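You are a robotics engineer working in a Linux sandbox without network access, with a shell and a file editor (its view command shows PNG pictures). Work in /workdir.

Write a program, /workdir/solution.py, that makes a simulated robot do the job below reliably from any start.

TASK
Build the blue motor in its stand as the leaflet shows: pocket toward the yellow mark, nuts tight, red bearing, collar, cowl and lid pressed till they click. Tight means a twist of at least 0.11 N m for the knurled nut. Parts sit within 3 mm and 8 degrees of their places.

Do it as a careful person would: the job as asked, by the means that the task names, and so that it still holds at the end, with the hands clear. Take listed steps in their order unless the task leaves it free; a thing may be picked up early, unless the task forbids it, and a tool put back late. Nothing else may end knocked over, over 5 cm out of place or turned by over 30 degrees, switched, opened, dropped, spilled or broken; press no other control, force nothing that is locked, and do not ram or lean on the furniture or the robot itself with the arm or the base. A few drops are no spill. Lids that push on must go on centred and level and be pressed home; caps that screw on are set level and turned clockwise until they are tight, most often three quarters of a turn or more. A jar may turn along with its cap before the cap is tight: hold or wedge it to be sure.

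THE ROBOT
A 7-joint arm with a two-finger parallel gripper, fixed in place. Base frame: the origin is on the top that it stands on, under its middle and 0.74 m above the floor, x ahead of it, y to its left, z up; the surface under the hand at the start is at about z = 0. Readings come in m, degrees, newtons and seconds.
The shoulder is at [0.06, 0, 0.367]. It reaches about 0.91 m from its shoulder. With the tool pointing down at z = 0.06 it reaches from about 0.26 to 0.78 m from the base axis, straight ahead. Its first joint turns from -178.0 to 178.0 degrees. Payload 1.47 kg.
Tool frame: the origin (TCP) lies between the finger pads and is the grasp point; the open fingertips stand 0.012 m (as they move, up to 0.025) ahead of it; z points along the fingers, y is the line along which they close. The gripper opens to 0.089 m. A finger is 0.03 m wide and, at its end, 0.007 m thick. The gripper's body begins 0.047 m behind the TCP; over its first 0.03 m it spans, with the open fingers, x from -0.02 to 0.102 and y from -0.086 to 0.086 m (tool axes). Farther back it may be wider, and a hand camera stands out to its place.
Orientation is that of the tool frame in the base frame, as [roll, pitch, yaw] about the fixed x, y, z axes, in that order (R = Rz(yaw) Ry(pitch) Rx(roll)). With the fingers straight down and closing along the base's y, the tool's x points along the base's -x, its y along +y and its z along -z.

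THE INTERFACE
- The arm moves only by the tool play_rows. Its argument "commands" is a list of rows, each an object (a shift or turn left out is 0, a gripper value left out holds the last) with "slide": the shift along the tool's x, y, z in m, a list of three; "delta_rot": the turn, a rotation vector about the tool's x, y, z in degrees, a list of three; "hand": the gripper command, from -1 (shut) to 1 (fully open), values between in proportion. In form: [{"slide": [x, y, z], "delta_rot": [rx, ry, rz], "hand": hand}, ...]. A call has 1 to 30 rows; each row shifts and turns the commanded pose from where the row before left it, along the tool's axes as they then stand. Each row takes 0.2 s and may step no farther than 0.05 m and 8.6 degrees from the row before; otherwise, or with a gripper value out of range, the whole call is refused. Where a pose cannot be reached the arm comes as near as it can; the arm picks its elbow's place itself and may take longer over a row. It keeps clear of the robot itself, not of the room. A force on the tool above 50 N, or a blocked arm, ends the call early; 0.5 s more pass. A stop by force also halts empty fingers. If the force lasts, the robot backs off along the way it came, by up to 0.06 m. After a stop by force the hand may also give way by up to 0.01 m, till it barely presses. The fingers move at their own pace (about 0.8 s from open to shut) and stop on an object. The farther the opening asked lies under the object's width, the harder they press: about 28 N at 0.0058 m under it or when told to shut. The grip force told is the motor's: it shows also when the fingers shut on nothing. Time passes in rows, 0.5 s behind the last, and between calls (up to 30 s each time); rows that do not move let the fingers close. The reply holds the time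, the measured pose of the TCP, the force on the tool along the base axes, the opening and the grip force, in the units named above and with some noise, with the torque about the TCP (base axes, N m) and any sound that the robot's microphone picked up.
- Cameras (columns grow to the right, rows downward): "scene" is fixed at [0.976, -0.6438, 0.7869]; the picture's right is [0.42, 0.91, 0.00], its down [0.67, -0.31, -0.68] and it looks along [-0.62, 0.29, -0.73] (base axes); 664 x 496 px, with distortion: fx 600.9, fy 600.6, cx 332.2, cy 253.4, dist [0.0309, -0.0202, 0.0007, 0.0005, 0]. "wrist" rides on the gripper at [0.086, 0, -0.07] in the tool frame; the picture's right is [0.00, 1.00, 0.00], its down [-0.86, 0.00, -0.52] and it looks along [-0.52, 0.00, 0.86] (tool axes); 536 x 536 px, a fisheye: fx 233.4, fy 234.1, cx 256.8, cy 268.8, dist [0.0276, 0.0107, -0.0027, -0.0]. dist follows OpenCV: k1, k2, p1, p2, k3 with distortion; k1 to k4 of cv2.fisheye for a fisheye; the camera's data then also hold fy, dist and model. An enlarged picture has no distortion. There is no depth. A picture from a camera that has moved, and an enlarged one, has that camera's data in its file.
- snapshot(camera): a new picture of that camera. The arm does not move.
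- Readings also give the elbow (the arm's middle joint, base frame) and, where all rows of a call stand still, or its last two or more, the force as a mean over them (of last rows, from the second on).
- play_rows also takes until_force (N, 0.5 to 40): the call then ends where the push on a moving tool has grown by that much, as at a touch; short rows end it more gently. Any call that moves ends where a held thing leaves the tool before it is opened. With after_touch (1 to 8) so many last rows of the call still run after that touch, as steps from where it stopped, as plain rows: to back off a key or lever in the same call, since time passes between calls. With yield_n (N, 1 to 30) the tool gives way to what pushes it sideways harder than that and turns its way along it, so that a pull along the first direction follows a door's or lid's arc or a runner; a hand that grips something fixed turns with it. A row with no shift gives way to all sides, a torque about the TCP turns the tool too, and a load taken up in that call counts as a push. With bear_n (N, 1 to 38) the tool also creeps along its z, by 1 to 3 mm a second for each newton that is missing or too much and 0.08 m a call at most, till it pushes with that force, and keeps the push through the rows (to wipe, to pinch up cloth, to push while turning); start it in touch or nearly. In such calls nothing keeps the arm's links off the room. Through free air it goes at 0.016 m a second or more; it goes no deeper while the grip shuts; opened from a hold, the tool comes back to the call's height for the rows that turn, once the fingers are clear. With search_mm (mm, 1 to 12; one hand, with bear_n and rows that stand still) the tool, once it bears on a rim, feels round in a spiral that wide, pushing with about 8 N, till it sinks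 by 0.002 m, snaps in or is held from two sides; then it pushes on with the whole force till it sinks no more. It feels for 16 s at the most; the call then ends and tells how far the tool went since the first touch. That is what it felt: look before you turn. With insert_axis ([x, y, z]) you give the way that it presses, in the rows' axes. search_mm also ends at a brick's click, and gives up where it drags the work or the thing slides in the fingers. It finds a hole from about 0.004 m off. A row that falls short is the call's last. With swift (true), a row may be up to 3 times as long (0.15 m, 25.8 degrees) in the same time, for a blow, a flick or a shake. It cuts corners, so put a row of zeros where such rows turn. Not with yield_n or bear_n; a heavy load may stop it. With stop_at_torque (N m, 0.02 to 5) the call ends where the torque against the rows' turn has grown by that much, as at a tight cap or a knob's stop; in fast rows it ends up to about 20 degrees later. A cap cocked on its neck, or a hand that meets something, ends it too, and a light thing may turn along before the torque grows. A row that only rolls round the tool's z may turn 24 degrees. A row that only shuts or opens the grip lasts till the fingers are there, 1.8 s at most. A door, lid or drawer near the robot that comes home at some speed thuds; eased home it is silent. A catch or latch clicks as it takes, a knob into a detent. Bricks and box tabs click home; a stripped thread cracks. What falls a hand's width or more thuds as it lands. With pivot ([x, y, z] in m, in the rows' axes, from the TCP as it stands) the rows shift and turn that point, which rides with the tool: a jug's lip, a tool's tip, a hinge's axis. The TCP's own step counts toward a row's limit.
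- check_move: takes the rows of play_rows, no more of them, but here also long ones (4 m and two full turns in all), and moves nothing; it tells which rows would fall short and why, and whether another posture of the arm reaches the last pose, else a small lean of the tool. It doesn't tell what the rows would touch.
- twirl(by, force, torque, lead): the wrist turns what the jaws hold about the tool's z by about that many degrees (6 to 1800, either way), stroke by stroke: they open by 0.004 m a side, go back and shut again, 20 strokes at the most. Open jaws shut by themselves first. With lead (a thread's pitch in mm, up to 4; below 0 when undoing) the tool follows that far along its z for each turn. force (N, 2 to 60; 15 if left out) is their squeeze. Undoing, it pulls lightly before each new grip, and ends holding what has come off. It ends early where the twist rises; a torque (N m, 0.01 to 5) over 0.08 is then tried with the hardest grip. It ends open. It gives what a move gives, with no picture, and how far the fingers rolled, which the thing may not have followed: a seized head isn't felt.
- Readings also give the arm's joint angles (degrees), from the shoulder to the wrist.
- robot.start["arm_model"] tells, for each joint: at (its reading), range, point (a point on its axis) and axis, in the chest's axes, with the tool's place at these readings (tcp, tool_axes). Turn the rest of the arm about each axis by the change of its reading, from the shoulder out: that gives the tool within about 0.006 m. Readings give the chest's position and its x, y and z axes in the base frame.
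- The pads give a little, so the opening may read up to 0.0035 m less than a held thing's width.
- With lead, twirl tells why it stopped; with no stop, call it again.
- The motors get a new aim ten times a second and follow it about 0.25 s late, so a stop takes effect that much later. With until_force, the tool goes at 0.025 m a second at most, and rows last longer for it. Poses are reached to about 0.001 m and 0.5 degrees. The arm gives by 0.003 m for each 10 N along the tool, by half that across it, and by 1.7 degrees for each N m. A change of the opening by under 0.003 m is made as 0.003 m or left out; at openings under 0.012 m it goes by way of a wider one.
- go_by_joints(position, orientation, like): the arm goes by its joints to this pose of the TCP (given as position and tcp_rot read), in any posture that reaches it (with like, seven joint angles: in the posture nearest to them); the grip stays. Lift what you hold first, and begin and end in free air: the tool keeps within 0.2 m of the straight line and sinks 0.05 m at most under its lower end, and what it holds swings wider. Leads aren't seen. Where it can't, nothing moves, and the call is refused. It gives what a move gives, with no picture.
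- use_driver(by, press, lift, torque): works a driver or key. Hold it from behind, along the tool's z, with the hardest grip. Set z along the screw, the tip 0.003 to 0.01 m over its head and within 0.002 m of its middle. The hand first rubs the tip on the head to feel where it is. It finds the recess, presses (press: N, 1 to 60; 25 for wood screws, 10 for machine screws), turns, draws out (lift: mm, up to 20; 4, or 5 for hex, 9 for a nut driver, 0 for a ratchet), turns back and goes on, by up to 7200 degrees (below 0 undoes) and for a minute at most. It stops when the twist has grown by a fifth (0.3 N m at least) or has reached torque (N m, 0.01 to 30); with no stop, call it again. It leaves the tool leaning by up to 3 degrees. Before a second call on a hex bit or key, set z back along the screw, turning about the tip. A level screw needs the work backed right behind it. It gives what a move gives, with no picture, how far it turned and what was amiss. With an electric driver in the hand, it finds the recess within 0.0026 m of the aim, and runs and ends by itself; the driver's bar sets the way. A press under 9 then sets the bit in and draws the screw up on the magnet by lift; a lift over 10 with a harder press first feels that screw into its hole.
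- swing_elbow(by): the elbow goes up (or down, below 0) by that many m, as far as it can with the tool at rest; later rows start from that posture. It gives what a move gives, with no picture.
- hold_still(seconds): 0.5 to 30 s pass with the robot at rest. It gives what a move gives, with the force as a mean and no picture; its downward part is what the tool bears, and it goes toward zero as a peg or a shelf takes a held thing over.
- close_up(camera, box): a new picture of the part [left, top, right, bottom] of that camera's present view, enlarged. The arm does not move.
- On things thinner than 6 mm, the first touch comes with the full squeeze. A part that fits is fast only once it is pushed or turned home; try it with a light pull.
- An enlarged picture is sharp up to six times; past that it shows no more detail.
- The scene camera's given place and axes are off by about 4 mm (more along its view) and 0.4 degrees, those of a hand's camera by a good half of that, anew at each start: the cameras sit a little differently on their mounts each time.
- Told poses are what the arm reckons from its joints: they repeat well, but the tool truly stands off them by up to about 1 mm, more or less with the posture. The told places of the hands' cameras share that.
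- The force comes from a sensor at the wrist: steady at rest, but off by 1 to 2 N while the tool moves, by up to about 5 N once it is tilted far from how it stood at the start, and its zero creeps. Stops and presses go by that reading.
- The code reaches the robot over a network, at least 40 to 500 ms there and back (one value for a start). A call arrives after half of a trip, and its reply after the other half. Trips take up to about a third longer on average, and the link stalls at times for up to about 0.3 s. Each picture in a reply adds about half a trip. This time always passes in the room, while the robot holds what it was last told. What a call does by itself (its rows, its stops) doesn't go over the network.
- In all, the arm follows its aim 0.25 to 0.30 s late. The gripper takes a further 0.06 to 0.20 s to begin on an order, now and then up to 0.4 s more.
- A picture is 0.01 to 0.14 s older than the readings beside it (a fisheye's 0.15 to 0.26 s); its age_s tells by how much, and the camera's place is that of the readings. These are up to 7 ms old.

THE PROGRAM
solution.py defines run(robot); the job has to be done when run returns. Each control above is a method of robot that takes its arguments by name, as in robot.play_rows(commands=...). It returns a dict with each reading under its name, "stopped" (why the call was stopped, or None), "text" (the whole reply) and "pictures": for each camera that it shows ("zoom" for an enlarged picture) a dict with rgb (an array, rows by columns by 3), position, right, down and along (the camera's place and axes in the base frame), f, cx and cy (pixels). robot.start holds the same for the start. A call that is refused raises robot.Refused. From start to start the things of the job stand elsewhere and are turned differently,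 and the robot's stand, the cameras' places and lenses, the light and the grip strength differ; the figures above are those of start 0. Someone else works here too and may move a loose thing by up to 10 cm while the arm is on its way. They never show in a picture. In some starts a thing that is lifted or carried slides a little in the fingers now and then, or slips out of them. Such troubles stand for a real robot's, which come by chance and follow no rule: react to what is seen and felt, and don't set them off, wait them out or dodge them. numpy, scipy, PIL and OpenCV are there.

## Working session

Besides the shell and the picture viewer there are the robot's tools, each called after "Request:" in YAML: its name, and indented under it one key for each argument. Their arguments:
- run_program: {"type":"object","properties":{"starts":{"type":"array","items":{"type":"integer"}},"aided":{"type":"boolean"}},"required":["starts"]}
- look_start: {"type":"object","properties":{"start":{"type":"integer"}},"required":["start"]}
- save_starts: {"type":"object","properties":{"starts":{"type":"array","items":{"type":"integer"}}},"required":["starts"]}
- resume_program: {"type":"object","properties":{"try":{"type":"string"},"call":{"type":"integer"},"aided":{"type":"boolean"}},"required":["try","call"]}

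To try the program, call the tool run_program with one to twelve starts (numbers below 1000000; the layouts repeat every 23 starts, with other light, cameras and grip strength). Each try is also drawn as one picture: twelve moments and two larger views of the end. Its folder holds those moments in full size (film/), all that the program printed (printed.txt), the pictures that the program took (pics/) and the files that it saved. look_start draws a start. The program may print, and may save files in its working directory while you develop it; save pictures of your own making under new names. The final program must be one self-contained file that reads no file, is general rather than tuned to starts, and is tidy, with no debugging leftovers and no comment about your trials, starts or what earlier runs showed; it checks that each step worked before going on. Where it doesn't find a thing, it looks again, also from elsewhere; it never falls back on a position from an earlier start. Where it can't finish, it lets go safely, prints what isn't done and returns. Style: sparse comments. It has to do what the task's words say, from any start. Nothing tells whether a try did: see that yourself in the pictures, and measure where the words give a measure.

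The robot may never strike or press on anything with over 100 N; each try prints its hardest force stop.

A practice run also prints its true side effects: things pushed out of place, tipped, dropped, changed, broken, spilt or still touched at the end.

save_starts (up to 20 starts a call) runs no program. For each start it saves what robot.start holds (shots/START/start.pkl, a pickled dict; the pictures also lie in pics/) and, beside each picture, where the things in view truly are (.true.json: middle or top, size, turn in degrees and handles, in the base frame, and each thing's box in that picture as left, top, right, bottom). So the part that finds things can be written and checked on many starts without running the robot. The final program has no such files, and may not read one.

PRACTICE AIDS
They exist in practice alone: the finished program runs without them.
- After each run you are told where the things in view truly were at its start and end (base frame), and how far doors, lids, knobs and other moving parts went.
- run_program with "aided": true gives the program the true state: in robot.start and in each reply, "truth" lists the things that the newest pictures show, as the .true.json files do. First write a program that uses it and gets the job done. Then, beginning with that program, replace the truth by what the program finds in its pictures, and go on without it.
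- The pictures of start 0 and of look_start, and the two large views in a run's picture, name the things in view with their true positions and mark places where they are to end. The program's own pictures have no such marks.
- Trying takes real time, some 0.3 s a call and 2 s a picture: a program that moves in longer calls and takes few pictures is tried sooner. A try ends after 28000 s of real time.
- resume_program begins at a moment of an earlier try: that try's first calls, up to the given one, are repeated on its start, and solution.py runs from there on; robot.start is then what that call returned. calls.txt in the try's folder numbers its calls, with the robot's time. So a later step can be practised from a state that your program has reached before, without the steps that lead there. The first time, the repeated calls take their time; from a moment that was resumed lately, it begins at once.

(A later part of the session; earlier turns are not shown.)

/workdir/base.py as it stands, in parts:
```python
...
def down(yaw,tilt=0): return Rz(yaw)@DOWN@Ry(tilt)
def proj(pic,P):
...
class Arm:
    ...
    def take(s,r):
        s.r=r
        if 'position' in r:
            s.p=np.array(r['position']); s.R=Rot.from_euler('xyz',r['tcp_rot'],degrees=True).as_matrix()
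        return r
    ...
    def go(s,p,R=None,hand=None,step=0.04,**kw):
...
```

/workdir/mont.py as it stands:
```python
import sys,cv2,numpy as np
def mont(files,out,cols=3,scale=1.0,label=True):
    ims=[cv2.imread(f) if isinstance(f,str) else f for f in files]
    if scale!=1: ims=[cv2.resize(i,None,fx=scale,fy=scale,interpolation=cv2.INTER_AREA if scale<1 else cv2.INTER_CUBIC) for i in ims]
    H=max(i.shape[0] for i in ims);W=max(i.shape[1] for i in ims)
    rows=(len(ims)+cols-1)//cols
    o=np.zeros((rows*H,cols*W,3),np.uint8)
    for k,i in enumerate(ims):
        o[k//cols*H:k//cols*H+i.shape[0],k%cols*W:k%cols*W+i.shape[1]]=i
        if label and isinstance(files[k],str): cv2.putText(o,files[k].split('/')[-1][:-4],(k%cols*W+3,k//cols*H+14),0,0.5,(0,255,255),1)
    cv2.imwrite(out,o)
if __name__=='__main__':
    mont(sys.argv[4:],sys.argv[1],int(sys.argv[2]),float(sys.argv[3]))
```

View /workdir/v/a.png

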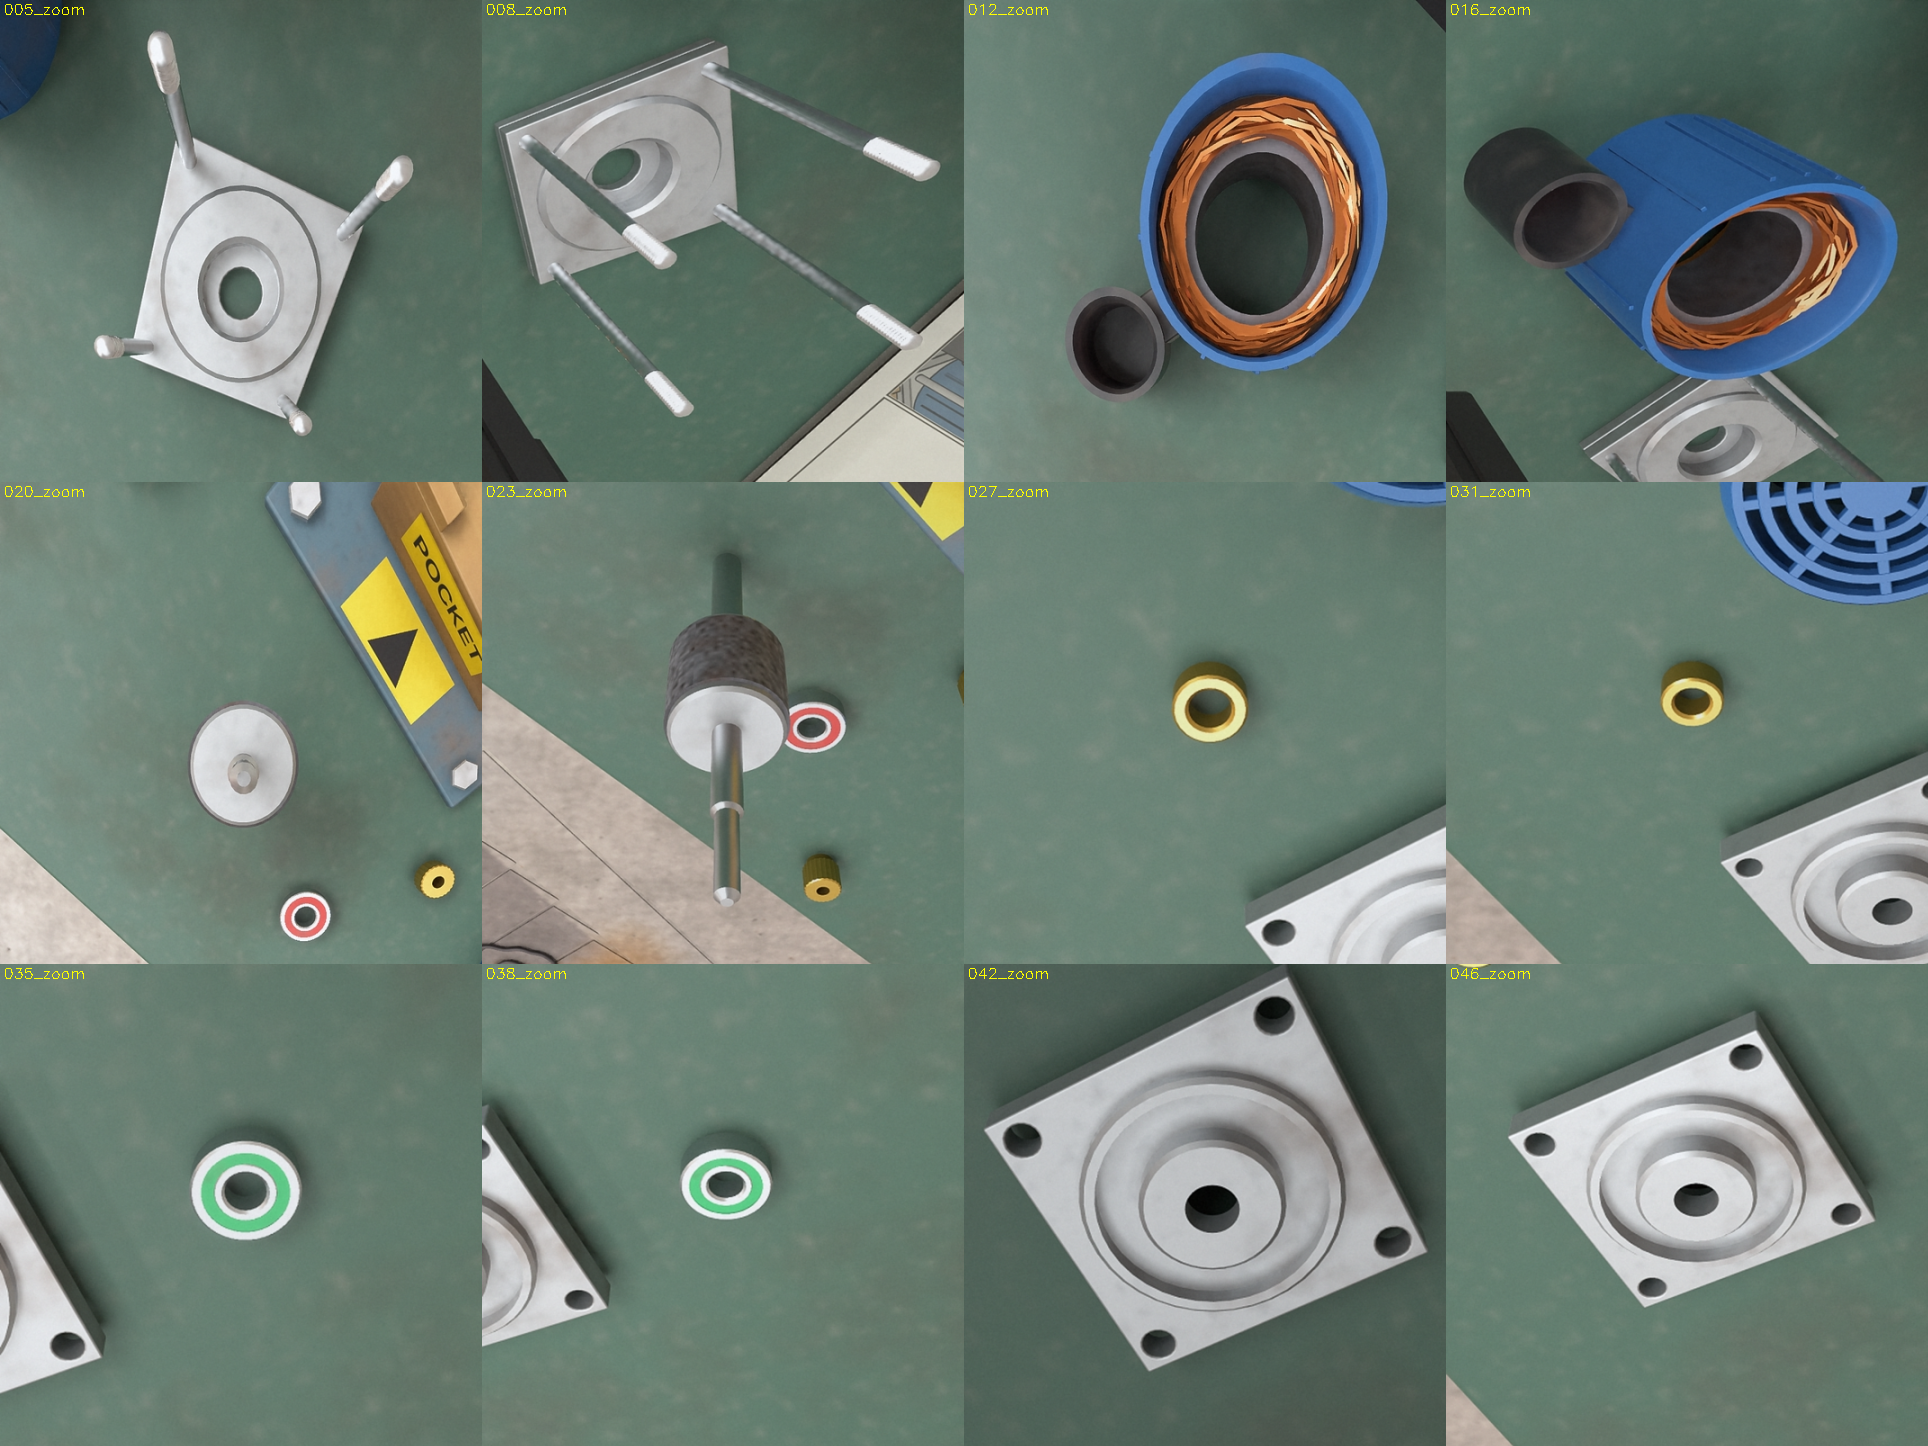

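View /workdir/v/b.png

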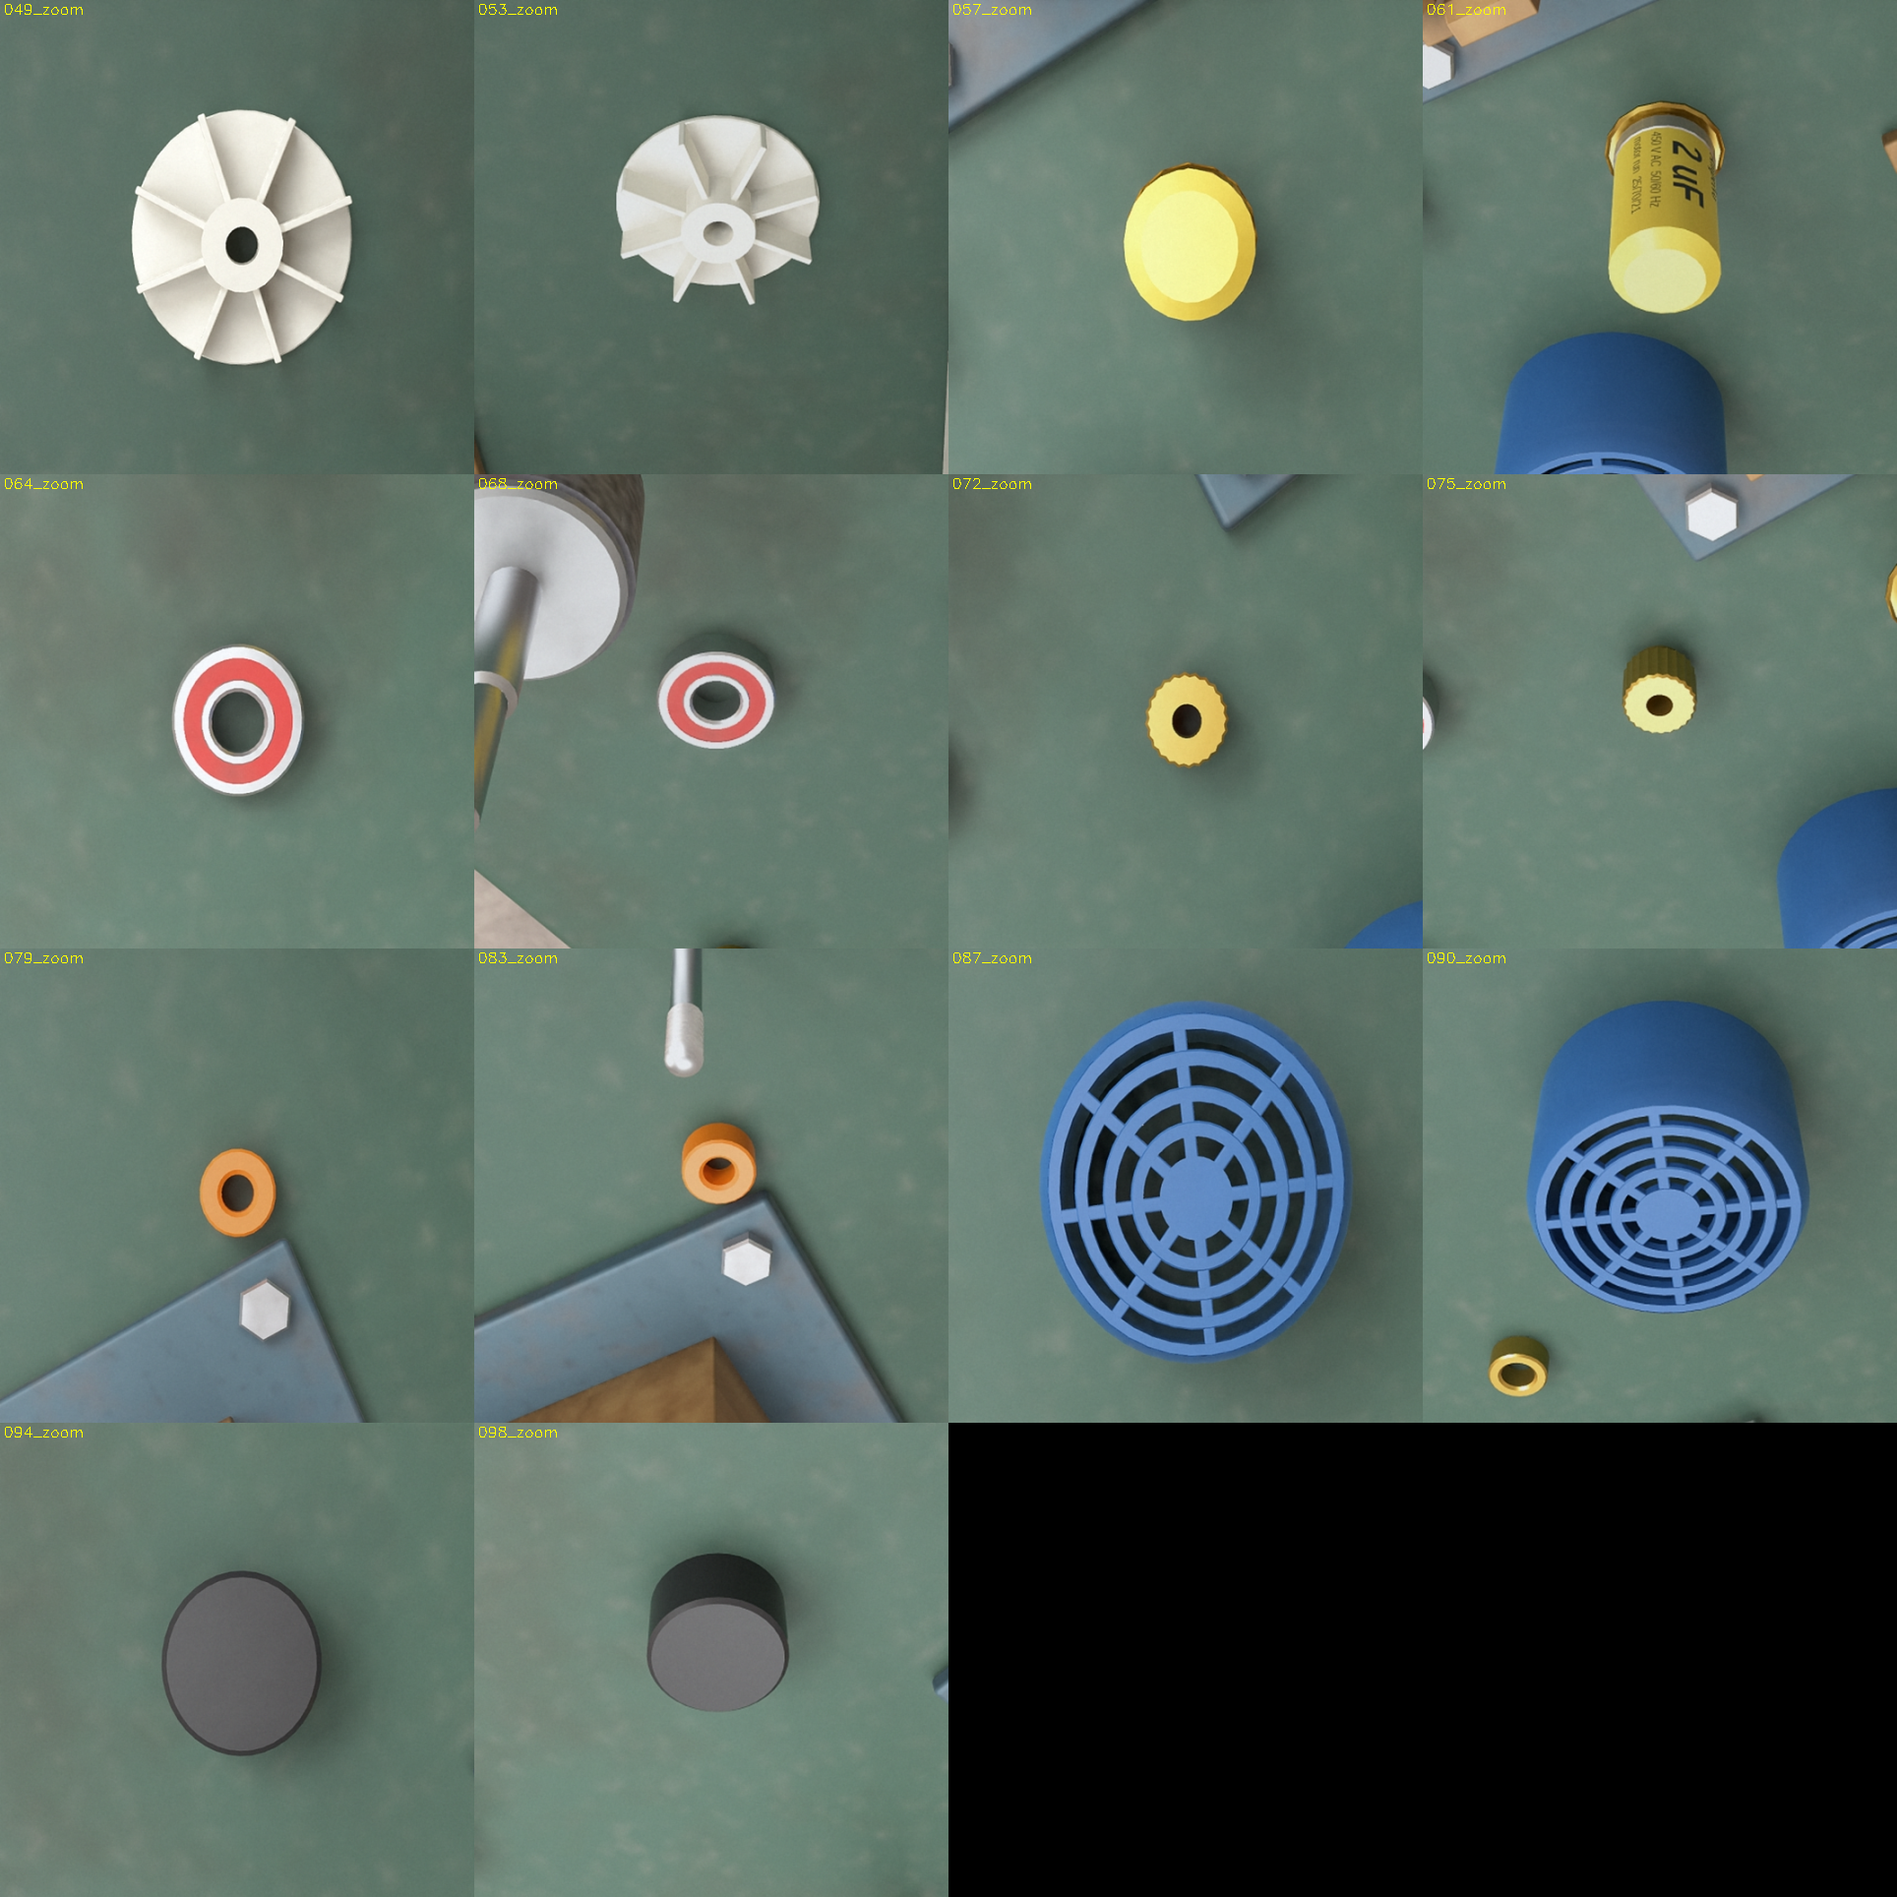

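```bash
cd /workdir; d=$(ls -d runs/* | tail -1); python3 mont.py v/a.png 4 0.6 $d/film/*.png; python3 mont.py v/b.png 4 0.6 shots/{12,13,14,15,16,17,18,19,20,21,22}/pics/000_scene.png
```

```text
(no output)
```

View /workdir/v/a.png

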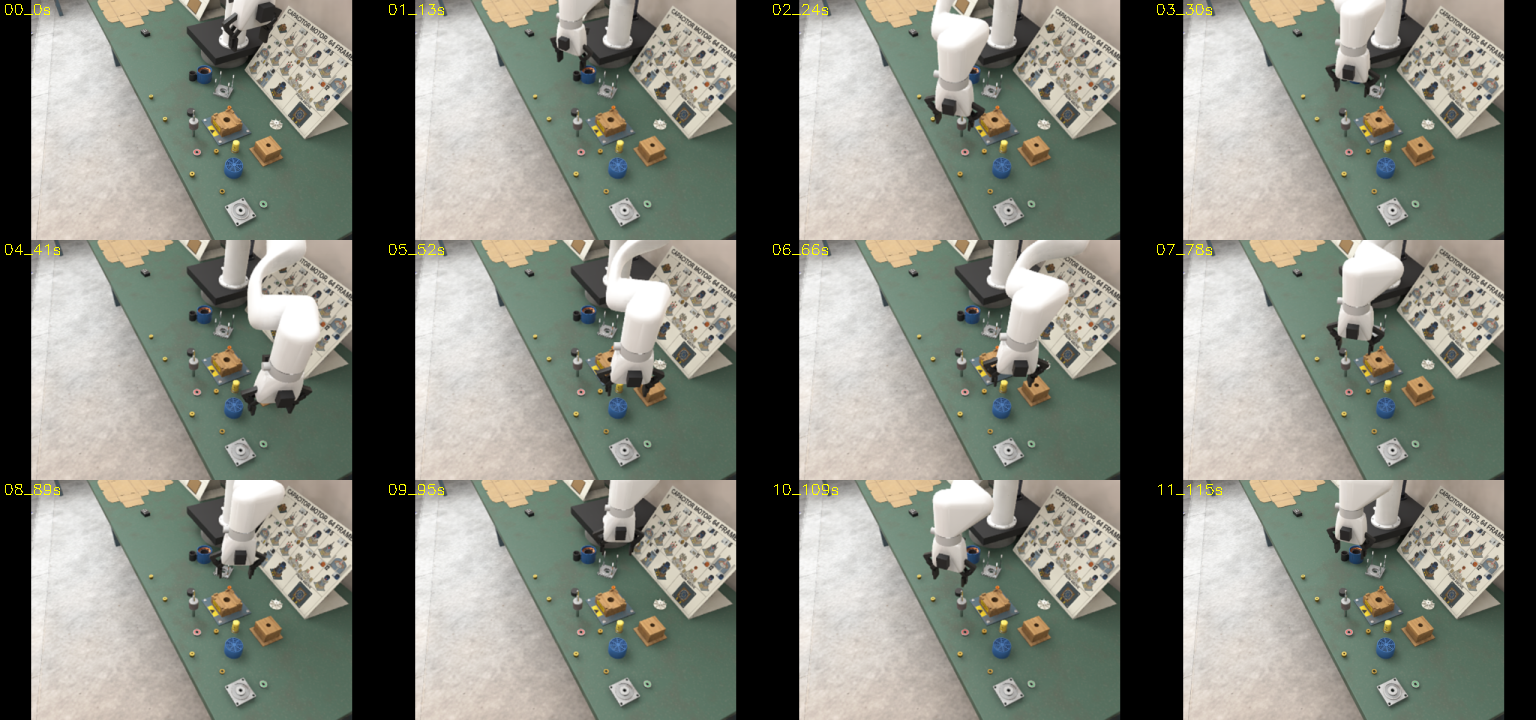

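View /workdir/v/b.png

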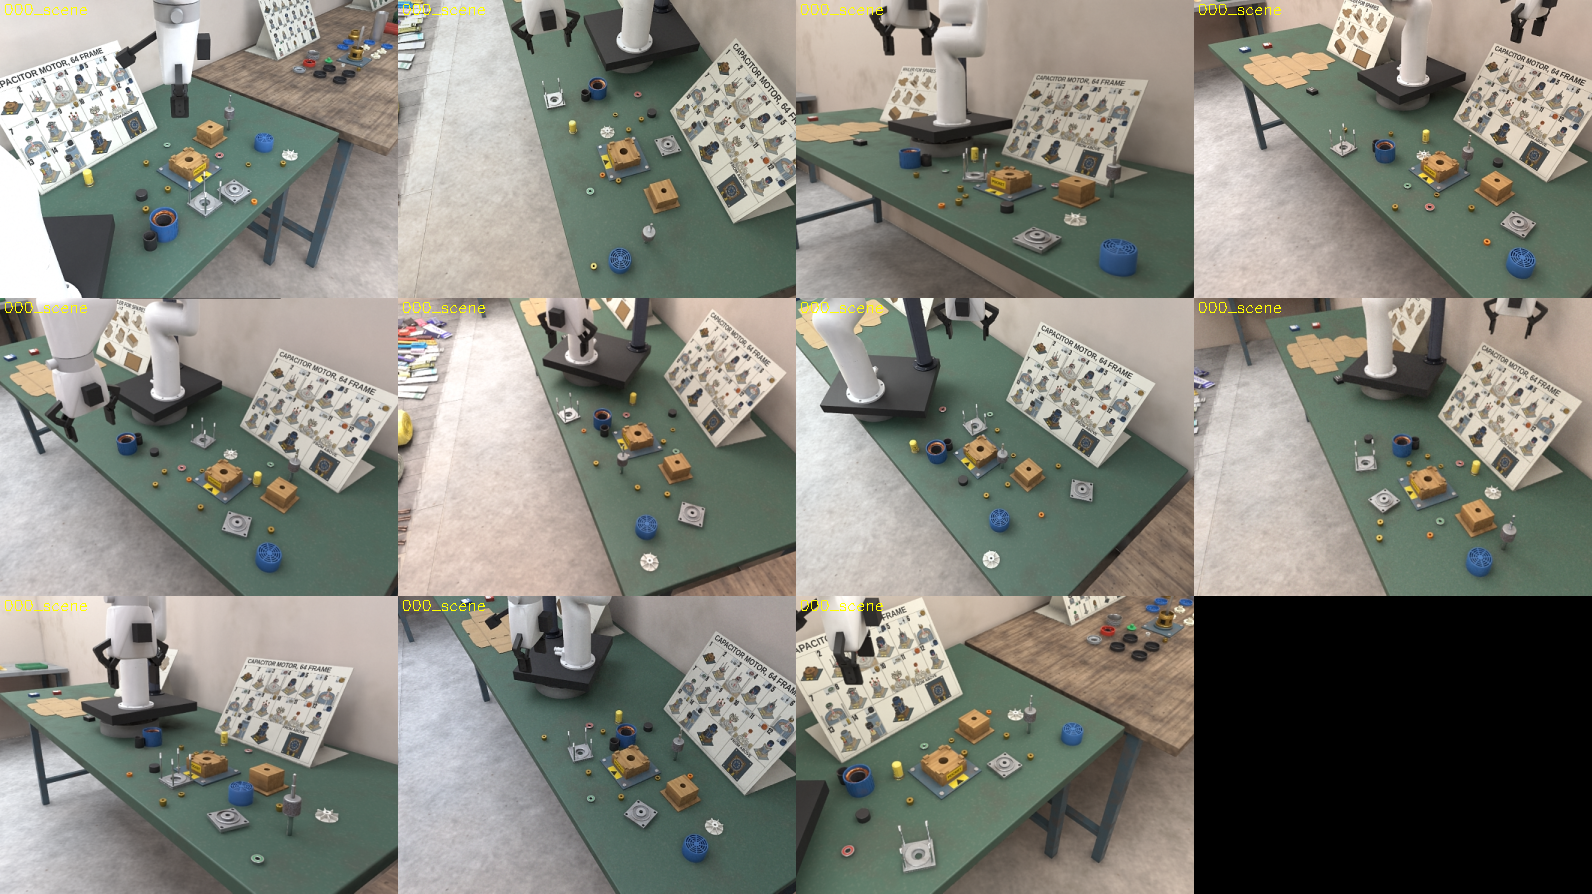

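```bash
cd /workdir; cat > truth.py <<'E'
import pickle,json,numpy as np
def start(i): return pickle.load(open(f'/workdir/shots/{i}/start.pkl','rb'))
def things(i): return json.load(open(f'/workdir/shots/{i%23}/pics/000_scene.true.json'))['things']
SH={'drive end shield':'drive','blue motor stator':'stator','cage rotor':'rotor','bearing spacer':'spacer','green sealed bearing':'green','fan end shield':'shield','cooling fan':'fan','little yellow capacitor':'cap','red sealed bearing':'red','knurled nut':'nut','fan collar':'collar','blue fan cowl':'cowl','pocket lid':'lid'}
def load(path):
    import cv2
    p=json.load(open(path[:-4]+'.json'))
    for k in ('position','right','down','along','dist'):
        if k in p: p[k]=np.array(p[k],float)
    p['rgb']=cv2.imread(path)[:,:,::-1].copy()
    return p
E
python3 -c "
from truth import *
for i in range(23):
    s=''
    for t in things(i):
        c=t['centre']; r=np.hypot(c[0]-0.06,c[1])
        if r>0.70 or r<0.27: s+=' %s %.3f(%.2f,%.2f)'%(SH[t['name']],r,c[0],c[1])+(' y%d'%t['yaw'] if SH[t['name']] in('stator','drive','shield') else '')
    print(i,s)
    m=start(i)['arm_model']
print([ (start(i)['arm_model']['point'][0],start(i)['arm_model']['range'][1]) for i in range(0,23,6)])
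for i in range(23): print(i,start(i)['joint angles'], end='; ')
"
```

```text
0  drive 0.221(0.23,-0.14) y130 stator 0.195(0.12,-0.19) y-27 green 0.706(0.71,-0.28) shield 0.731(0.70,-0.35) y-89
1  fan 0.710(0.64,0.41) cowl 0.781(0.75,0.37)
2  drive 0.211(0.27,-0.00) y-160 green 0.741(0.80,0.10) shield 0.826(0.88,0.13) y-105 fan 0.749(0.81,-0.03) collar 0.731(0.79,0.05) lid 0.269(0.29,0.14)
3  stator 0.189(0.09,-0.19) y123 cap 0.257(0.17,-0.23) nut 0.802(0.45,-0.70)
4  rotor 0.855(0.73,0.53) spacer 0.718(0.54,0.53) shield 0.749(0.64,0.47) y179 collar 0.790(0.60,0.58)
5  green 0.731(0.77,-0.18) shield 0.760(0.72,-0.37) y177 nut 0.234(0.23,-0.16) cowl 0.816(0.84,-0.24)
6  drive 0.248(0.30,0.06) y-145 stator 0.129(0.18,0.05) y42 rotor 0.204(0.20,0.15) fan 0.766(0.70,0.42) red 0.197(0.26,0.00) nut 0.194(0.23,0.09) nut 0.230(0.28,-0.06) cowl 0.734(0.59,0.51)
7  stator 0.213(0.24,-0.11) y3 green 0.802(0.85,-0.13) shield 0.720(0.78,-0.06) y66 nut 0.219(0.28,-0.01) collar 0.732(0.72,-0.32)
8  stator 0.224(0.20,0.18) y68 red 0.222(0.28,0.04) cowl 0.795(0.74,0.41)
9  shield 0.756(0.77,-0.27) y53 fan 0.766(0.82,-0.04)
10  shield 0.798(0.66,-0.53) y62 fan 0.776(0.54,-0.61)
11  drive 0.208(0.23,-0.12) y49 shield 0.702(0.76,-0.03) y87 fan 0.710(0.76,-0.14) nut 0.260(0.32,-0.04) cowl 0.841(0.90,-0.10) lid 0.236(0.28,0.10)
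12  rotor 0.782(0.44,0.69) fan 0.759(0.60,0.53) nut 0.704(0.57,0.48) cowl 0.748(0.53,0.58)
13  stator 0.216(0.17,-0.18) y12 spacer 0.263(0.28,-0.14) red 0.163(0.22,-0.04) nut 0.767(0.74,-0.36) cowl 0.746(0.75,-0.29) lid 0.255(0.31,-0.02)
14  stator 0.187(0.11,-0.18) y146 green 0.229(0.23,-0.16) cap 0.133(0.19,-0.01) nut 0.228(0.29,-0.01) cowl 0.810(0.82,-0.27)
15  shield 0.701(0.73,-0.22) y-171 nut 0.256(0.20,-0.21) collar 0.729(0.71,-0.32) cowl 0.808(0.80,-0.32)
16  drive 0.214(0.27,-0.03) y-84 stator 0.229(0.12,-0.22) y-173 lid 0.236(0.20,-0.19)
17  drive 0.239(0.29,0.07) y-32 shield 0.731(0.51,0.58) y7 fan 0.815(0.69,0.52) cap 0.252(0.12,0.24) cowl 0.728(0.60,0.48)
18  shield 0.778(0.34,0.73) y-9 cap 0.247(0.22,0.19) red 0.247(0.03,0.25) collar 0.707(0.43,0.60)
19  rotor 0.816(0.64,0.57) nut 0.726(0.73,0.28) collar 0.727(0.67,0.39) cowl 0.835(0.71,0.52)
20  stator 0.148(0.20,-0.04) y-1 rotor 0.777(0.83,-0.09) green 0.816(0.85,-0.20) fan 0.777(0.84,0.03) nut 0.252(0.31,0.02) nut 0.701(0.76,-0.03)
21  fan 0.739(0.59,-0.52) cap 0.263(0.26,-0.17) red 0.253(0.17,-0.23) cowl 0.772(0.54,-0.60)
22  rotor 0.720(0.59,0.48) fan 0.752(0.56,0.56) red 0.168(0.19,0.10) collar 0.712(0.48,0.57) cowl 0.794(0.71,0.46) lid 0.240(0.20,0.19)
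[([0.06, 0.0, 0.0], [-116.0, 118.0]), ([0.06, 0.0, 0.0], [-116.0, 118.0]), ([0.06, 0.0, 0.0], [-116.0, 118.0]), ([0.06, 0.0, 0.0], [-116.0, 118.0])]
0 [-60.9, -14.3, 28.9, 125.4, 7.5, 67.4, 144.3]; 1 [70.1, -32.7, -39.4, 133.3, -20.9, 74.2, -138.6]; 2 [57.6, -38.1, -23.6, 142.3, -14.9, 74.0, -137.1]; 3 [-98.7, -4.1, 2.0, 120.5, 0.1, 63.7, 83.2]; 4 [9.1, 7.2, 24.0, 120.2, -3.6, 53.3, -144.8]; 5 [-87.8, -6.3, 3.2, 134.1, 0.4, 52.1, 95.1]; 6 [50.5, -2.8, 6.6, 121.1, 0.4, 61.6, -123.1]; 7 [-58.2, -10.8, 33.7, 125.2, 6.6, 64.0, 152.0]; 8 [74.0, -20.9, 6.3, 146.2, 2.7, 54.6, -101.7]; 9 [-106.4, -51.9, 71.9, 129.4, 49.9, 78.3, 122.2]; 10 [-46.7, -28.8, 5.1, 149.0, 2.8, 59.7, 136.2]; 11 [91.3, -42.5, -64.9, 125.2, -38.5, 79.0, -137.7]; 12 [44.8, -18.5, 8.0, 136.6, 2.9, 61.7, -129.0]; 13 [-66.7, -19.0, 3.9, 141.2, 1.5, 57.8, 116.2]; 14 [-57.4, -15.4, 5.3, 130.6, 1.5, 64.8, 127.1]; 15 [92.0, -43.3, -63.7, 123.0, -38.4, 81.9, -137.3]; 16 [-59.5, 3.9, -2.0, 124.5, 0.2, 51.7, 118.3]; 17 [55.7, -32.0, -28.0, 141.1, -15.5, 68.7, -142.7]; 18 [83.4, -21.1, 6.2, 135.5, 2.4, 65.6, -91.9]; 19 [71.9, -2.0, 5.9, 114.4, 0.2, 67.7, -102.3]; 20 [-25.4, 5.9, -1.7, 120.4, 0.2, 53.7, 152.6]; 21 [-95.4, -19.7, 5.3, 138.0, 2.0, 61.7, 88.7]; 22 [50.0, -24.8, 6.8, 139.2, 3.1, 65.4, -125.1]; 
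```

```bash
cd /workdir; cat > kin0.py <<'E'
from truth import *
from scipy.spatial.transform import Rotation as Rot
m=start(0)['arm_model']
def fk(q,m=m):
    R=np.eye(3);t=np.zeros(3);pts=[];axs=[]
    for i in range(7):
        a=np.array(m['axis'][i]);a/=np.linalg.norm(a);p=np.array(m['point'][i])
        pts.append(R@p+t);axs.append(R@a)
        Ri=Rot.from_rotvec(a*np.radians(q[i]-m['at'][i])).as_matrix()
        t=t+R@(p-Ri@p);R=R@Ri
    return R@np.array(m['tcp'])+t,R@np.array(m['tool_axes']).T,np.array(pts),np.array(axs)
if __name__=='__main__':
    np.set_printoptions(precision=4,suppress=True)
    for i in (0,5):
        for x in fk(np.zeros(7),start(i)['arm_model']): print(x)
E
python3 kin0.py
```

```text
[-0.041   0.0001  0.8824]
[[-1.  0. -0.]
 [-0. -1. -0.]
 [-0. -0.  1.]]
[[ 0.06    0.      0.    ]
 [ 0.06    0.      0.    ]
 [ 0.0601  0.      0.293 ]
 [ 0.1125  0.      0.293 ]
 [ 0.0349  0.      0.6355]
 [ 0.0349  0.      0.6355]
 [-0.0411  0.0001  0.7326]]
[[ 0.      0.      1.    ]
 [-0.      1.      0.    ]
 [-0.     -0.      1.    ]
 [-0.0001  1.     -0.    ]
 [-0.      0.      1.    ]
 [-0.0001  1.     -0.    ]
 [-0.     -0.      1.    ]]
[-0.0408 -0.      0.8823]
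[[-1.      0.0001  0.    ]
 [-0.0001 -1.     -0.0001]
 [ 0.     -0.0001  1.    ]]
[[ 0.06    0.      0.    ]
 [ 0.06    0.      0.    ]
 [ 0.06    0.      0.293 ]
 [ 0.1126  0.      0.293 ]
 [ 0.0352  0.      0.6355]
 [ 0.0352  0.      0.6355]
 [-0.0408 -0.      0.7325]]
[[ 0.      0.      1.    ]
 [-0.0001  1.      0.    ]
 [ 0.0001 -0.      1.    ]
 [-0.      1.      0.    ]
 [ 0.     -0.0001  1.    ]
 [-0.0001  1.      0.    ]
 [ 0.     -0.0001  1.    ]]
```

```bash
cd /workdir; grep -n play_rows runs/006_start0/calls.txt | sed -n 22,24p; cat base.py > solution.py; cat >> solution.py <<'E'
def run(robot):
    print(robot.start['text'])
    a=Arm.__new__(Arm); a.robot=robot; a.verbose=False; a.take(robot.start)
    robot.snapshot(camera='scene')
    def gj(p,R,like):
        try: r=a.take(robot.go_by_joints(position=list(map(float,p)),orientation=Rot.from_matrix(R).as_euler('xyz',degrees=True).tolist(),like=like)); print(r['joint angles'],r['position'],r['time'],r['stopped'])
        except robot.Refused as e: print(e)
    a.go([0.45,-0.25,0.25])
    gj([0.5,-0.25,0.35],down(150,0),[-30,0,0,120,0,60,0])
    robot.snapshot(camera='wrist')
    gj([0.45,-0.25,0.35],down(150,-60),[-30,0,0,120,0,110,0])
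    robot.snapshot(camera='wrist')
    gj([0.45,-0.25,0.35],down(150,60),[-30,0,0,120,0,110,0])
    robot.snapshot(camera='wrist')
    gj([0.5,-0.25,0.30],down(150,0),[-30,0,0,120,0,60,0])
    for h in (1,0.45,-0.5,-1):
        robot.play_rows(commands=[{'hand':h}])
        robot.close_up(camera='wrist',box=[130,260,390,440])
        u,v=proj(robot.snapshot(camera='scene')['pictures']['scene'],a.p+[0,0,0.03])[0]
        robot.close_up(camera='scene',box=[u-80,max(0,v-60),u+80,max(0,v-60)+120])
E
```

```text
62:62 89.3 s play_rows
65:65 93.9 s play_rows
68:68 99.1 s play_rows
```

Request:
resume_program:
  try: "runs/006_start0"
  call: 65

```text
start 0: the program ran to its end; ended at 125 s after 25 calls; force stops 0; side effects: none; picture: runs/007_start0/film.png
truly, at the start (base frame, m): drive end shield middle [0.232, -0.139, 0.04], turned 130.0 degrees; blue motor stator middle [0.117, -0.186, 0.025], turned -27.0 degrees; cage rotor middle [0.388, -0.349, 0.064], turned -56.0 degrees; bearing spacer middle [0.622, -0.367, 0.004], turned -162.0 degrees; green sealed bearing middle [0.708, -0.28, 0.004], turned 99.0 degrees; fan end shield middle [0.7, -0.354, 0.009], turned -89.0 degrees; cooling fan middle [0.468, -0.056, 0.006], turned -32.0 degrees; little yellow capacitor middle [0.503, -0.25, 0.022], turned 134.0 degrees; red sealed bearing middle [0.46, -0.371, 0.004], turned -106.0 degrees; knurled nut middle [0.487, -0.313, 0.007], turned -172.0 degrees; knurled nut middle [0.277, -0.411, 0.007], turned 16.0 degrees; knurled nut middle [0.532, -0.424, 0.007], turned -74.0 degrees; knurled nut middle [0.141, -0.415, 0.007], turned -118.0 degrees; fan collar middle [0.323, -0.165, 0.004], turned 43.0 degrees; blue fan cowl middle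 [0.571, -0.299, 0.018], turned -66.0 degrees; pocket lid middle [0.285, -0.31, 0.009], turned 15.0 degrees
truly, at the end (base frame, m): drive end shield middle [0.232, -0.139, 0.04], turned 130.0 degrees; blue motor stator middle [0.117, -0.186, 0.025], turned -27.0 degrees; cage rotor middle [0.388, -0.349, 0.064], turned -56.0 degrees; bearing spacer middle [0.622, -0.367, 0.004], turned -162.0 degrees; green sealed bearing middle [0.708, -0.28, 0.004], turned 99.0 degrees; fan end shield middle [0.7, -0.354, 0.009], turned -89.0 degrees; cooling fan middle [0.468, -0.056, 0.006], turned -32.0 degrees; little yellow capacitor middle [0.503, -0.25, 0.022], turned 134.0 degrees; red sealed bearing middle [0.46, -0.371, 0.004], turned -106.0 degrees; knurled nut middle [0.487, -0.313, 0.007], turned -172.0 degrees; knurled nut middle [0.277, -0.411, 0.007], turned 16.0 degrees; knurled nut middle [0.532, -0.424, 0.007], turned -74.0 degrees; knurled nut middle [0.141, -0.415, 0.007], turned -118.0 degrees; fan collar middle [0.323, -0.165, 0.004], turned 43.0 degrees; blue fan cowl middle [0.571, -0.299, 0.018], turned -66.0 degrees; pocket lid middle [0.285, -0.31, 0.009], turned 15.0 degrees
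time: 93.9
position: [0.2866, -0.1474, 0.1495]
tcp_rot: [179.5, 0.3, 152.6]
ft_force: [0.3, -0.1, 0.3]
moment: [0.02, 0.05, 0.0]
grip_width: 0.0888
grip_force: 0.0
joint angles: [88.2, 36.5, -110.0, 165.0, 54.9, 43.7, 135.7]
elbow: [0.114, 0.1579, 0.6131]
joints allow a turn about the tool's z of: [50.0, -340.0]
the upper arm leant on something, up to 56 N
chest position: [-0.0001, 0.0001, 0.367]
chest axes: [[1.0, 0.0, 0.0], [0.0, 1.0, 0.0], [0.0, 0.0, 1.0]]
hardest press of base, trunk or arm so far: 48 N
stops so far: 1
stopped in row 4: the arm was blocked (upper arm on something outside); the commanded pose is now the measured one
[-28.2, 6.0, -1.6, 106.1, 0.3, 67.8, 0.3] [0.4995, -0.2503, 0.3495] 101.7 None
it found no way there; nothing moved
[38.7, -81.6, -72.8, 156.1, -122.7, 52.3, 65.1] [0.4503, -0.2494, 0.3497] 107.0 None
[-28.2, 8.6, -1.5, 111.1, 0.3, 60.5, 0.1] [0.5007, -0.2499, 0.2994] 111.2 None
```

```bash
cd /workdir; d=$(ls -d runs/* | tail -1); ls $d/pics/*.png | xargs -n1 basename | tr '\n' ' '; python3 mont.py v/a.png 3 1 $(ls $d/pics/*_wrist.png | tail -3); python3 mont.py v/b.png 4 0.7 $(ls $d/pics/*_zoom.png | tail -8)
```

```text
082_scene.png 086_wrist.png 088_wrist.png 090_wrist.png 094_zoom.png 095_scene.png 096_zoom.png 098_zoom.png 099_scene.png 100_zoom.png 102_zoom.png 103_scene.png 104_zoom.png 106_zoom.png 107_scene.png 108_zoom.png 
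```

View /workdir/v/a.png

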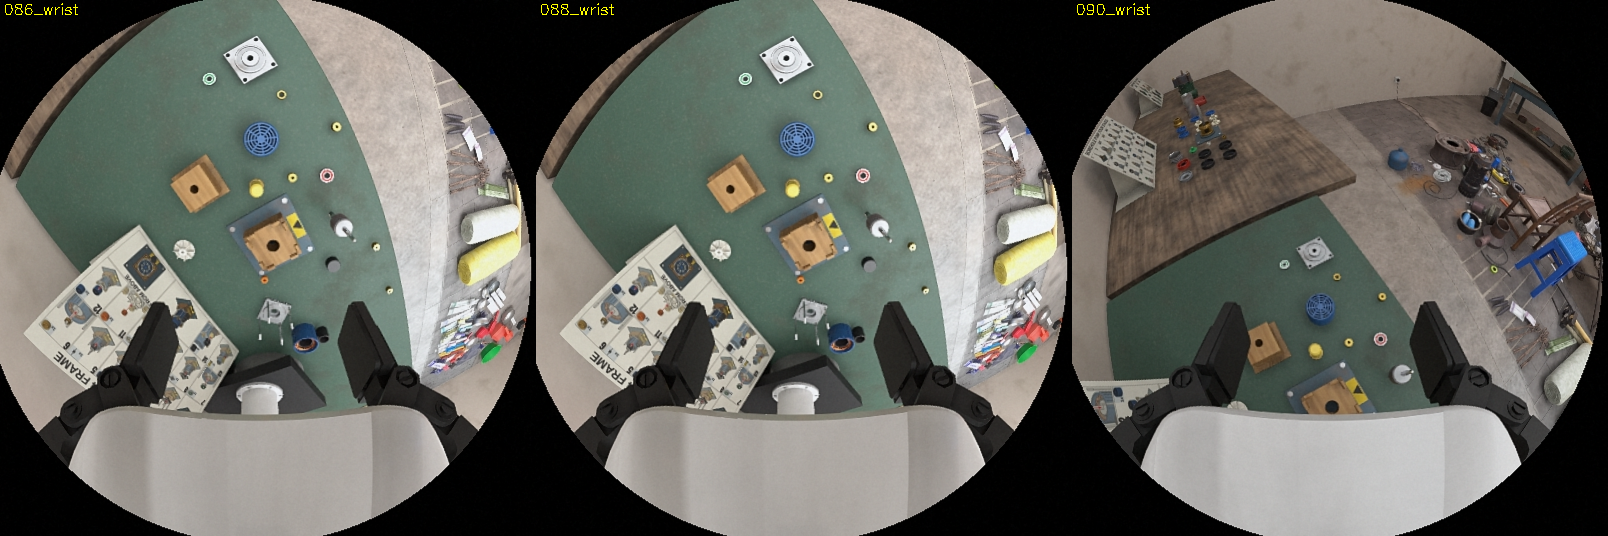

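View /workdir/v/b.png

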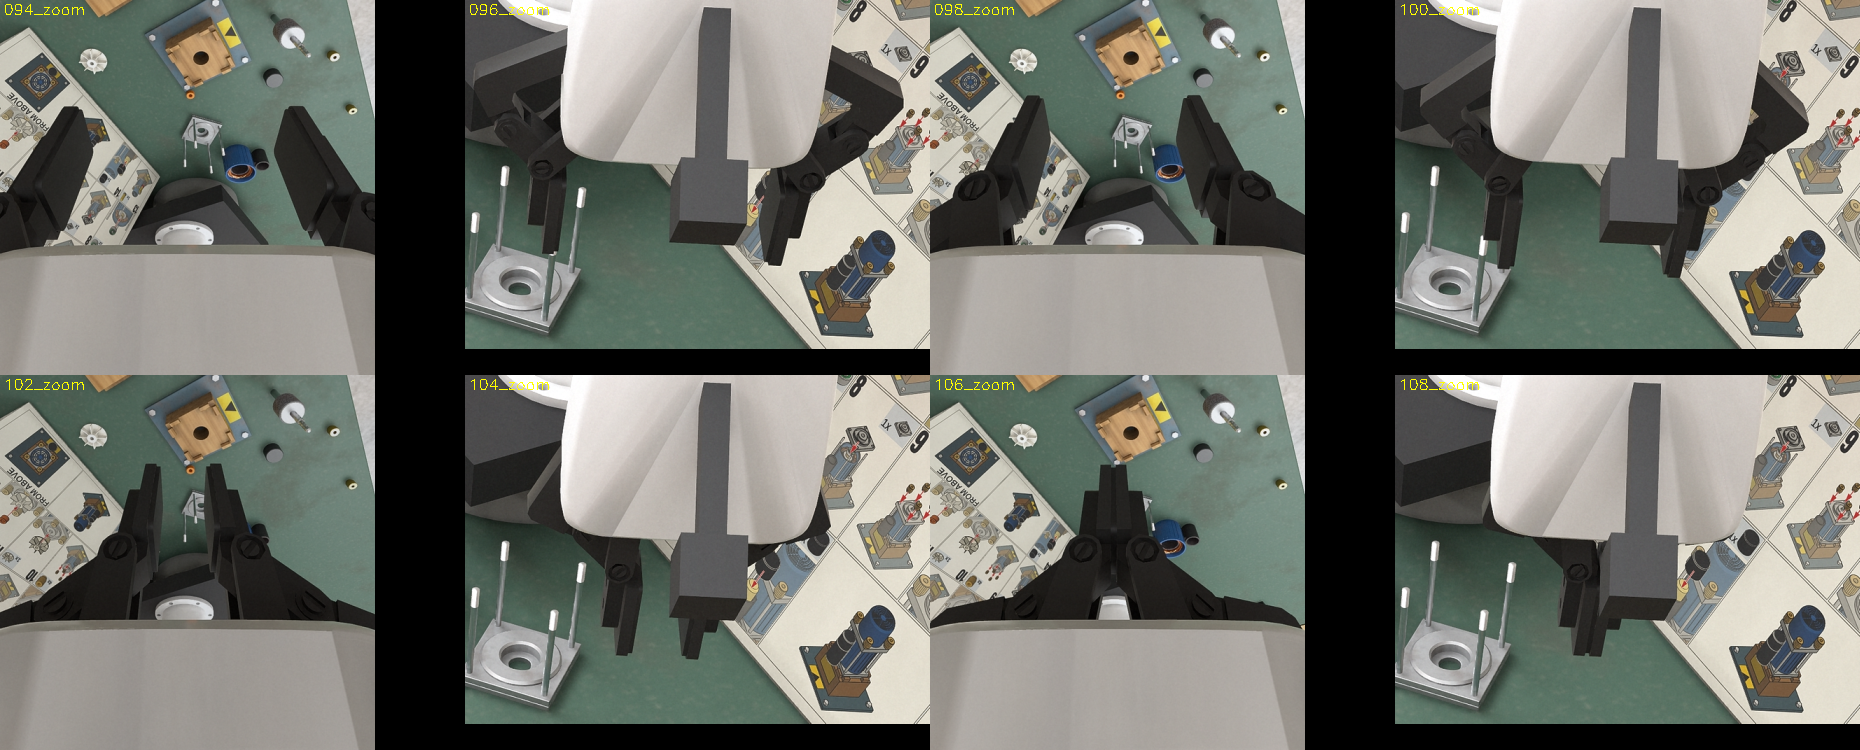

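```bash
cd /workdir; cat base.py > solution.py; cat >> solution.py <<'E'
def run(robot):
    a=Arm(robot)
    sc=robot.start['pictures']['scene']
    def gj(p,R,like):
        try: r=a.take(robot.go_by_joints(position=list(map(float,p)),orientation=Rot.from_matrix(R).as_euler('xyz',degrees=True).tolist(),like=like)); print(r['joint angles'],r['position'],r['tcp_rot'],r['time'],r['stopped'])
        except robot.Refused as e: print(e)
    def shot(h=0.11,dz=0.06):
        P=a.p+[0,0,dz]
        u,v=proj(sc,P)[0]; w=h*sc['f']/np.linalg.norm(P-sc['position'])
        robot.close_up(camera='scene',box=[u-w*4/3,max(0,v-w),u+w*4/3,max(0,v-w)+2*w])
    p=np.array([0.52,-0.38,0.2])
    d=sc['position']-p; az=np.degrees(np.arctan2(d[1],d[0]))
    gj(p,down(az),[-40,0,0,120,0,60,170])
    for h in (1,0.48,-0.3,-0.64):
        r=a.take(robot.play_rows(commands=[{'hand':h}])); print(r['grip_width'],r['position'],r['tcp_rot'])
        shot()
    gj(p,down(az+90),[-40,0,0,120,0,60,90])
    for h in (-0.64,0.48):
        r=a.take(robot.play_rows(commands=[{'hand':h}])); print(r['grip_width'],r['position'],r['tcp_rot'])
        shot()
    # fingertip height against opening
    gj([0.5,-0.35,0.1],down(150),[-40,0,0,120,0,60,0])
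    print(robot.start['truth'][0].keys(),[(t['name'][:9],t['centre'][:2]) for t in robot.start['truth'] if np.hypot(t['centre'][0]-0.5,t['centre'][1]+0.35)<0.12])
E
```

```text
(no output)
```

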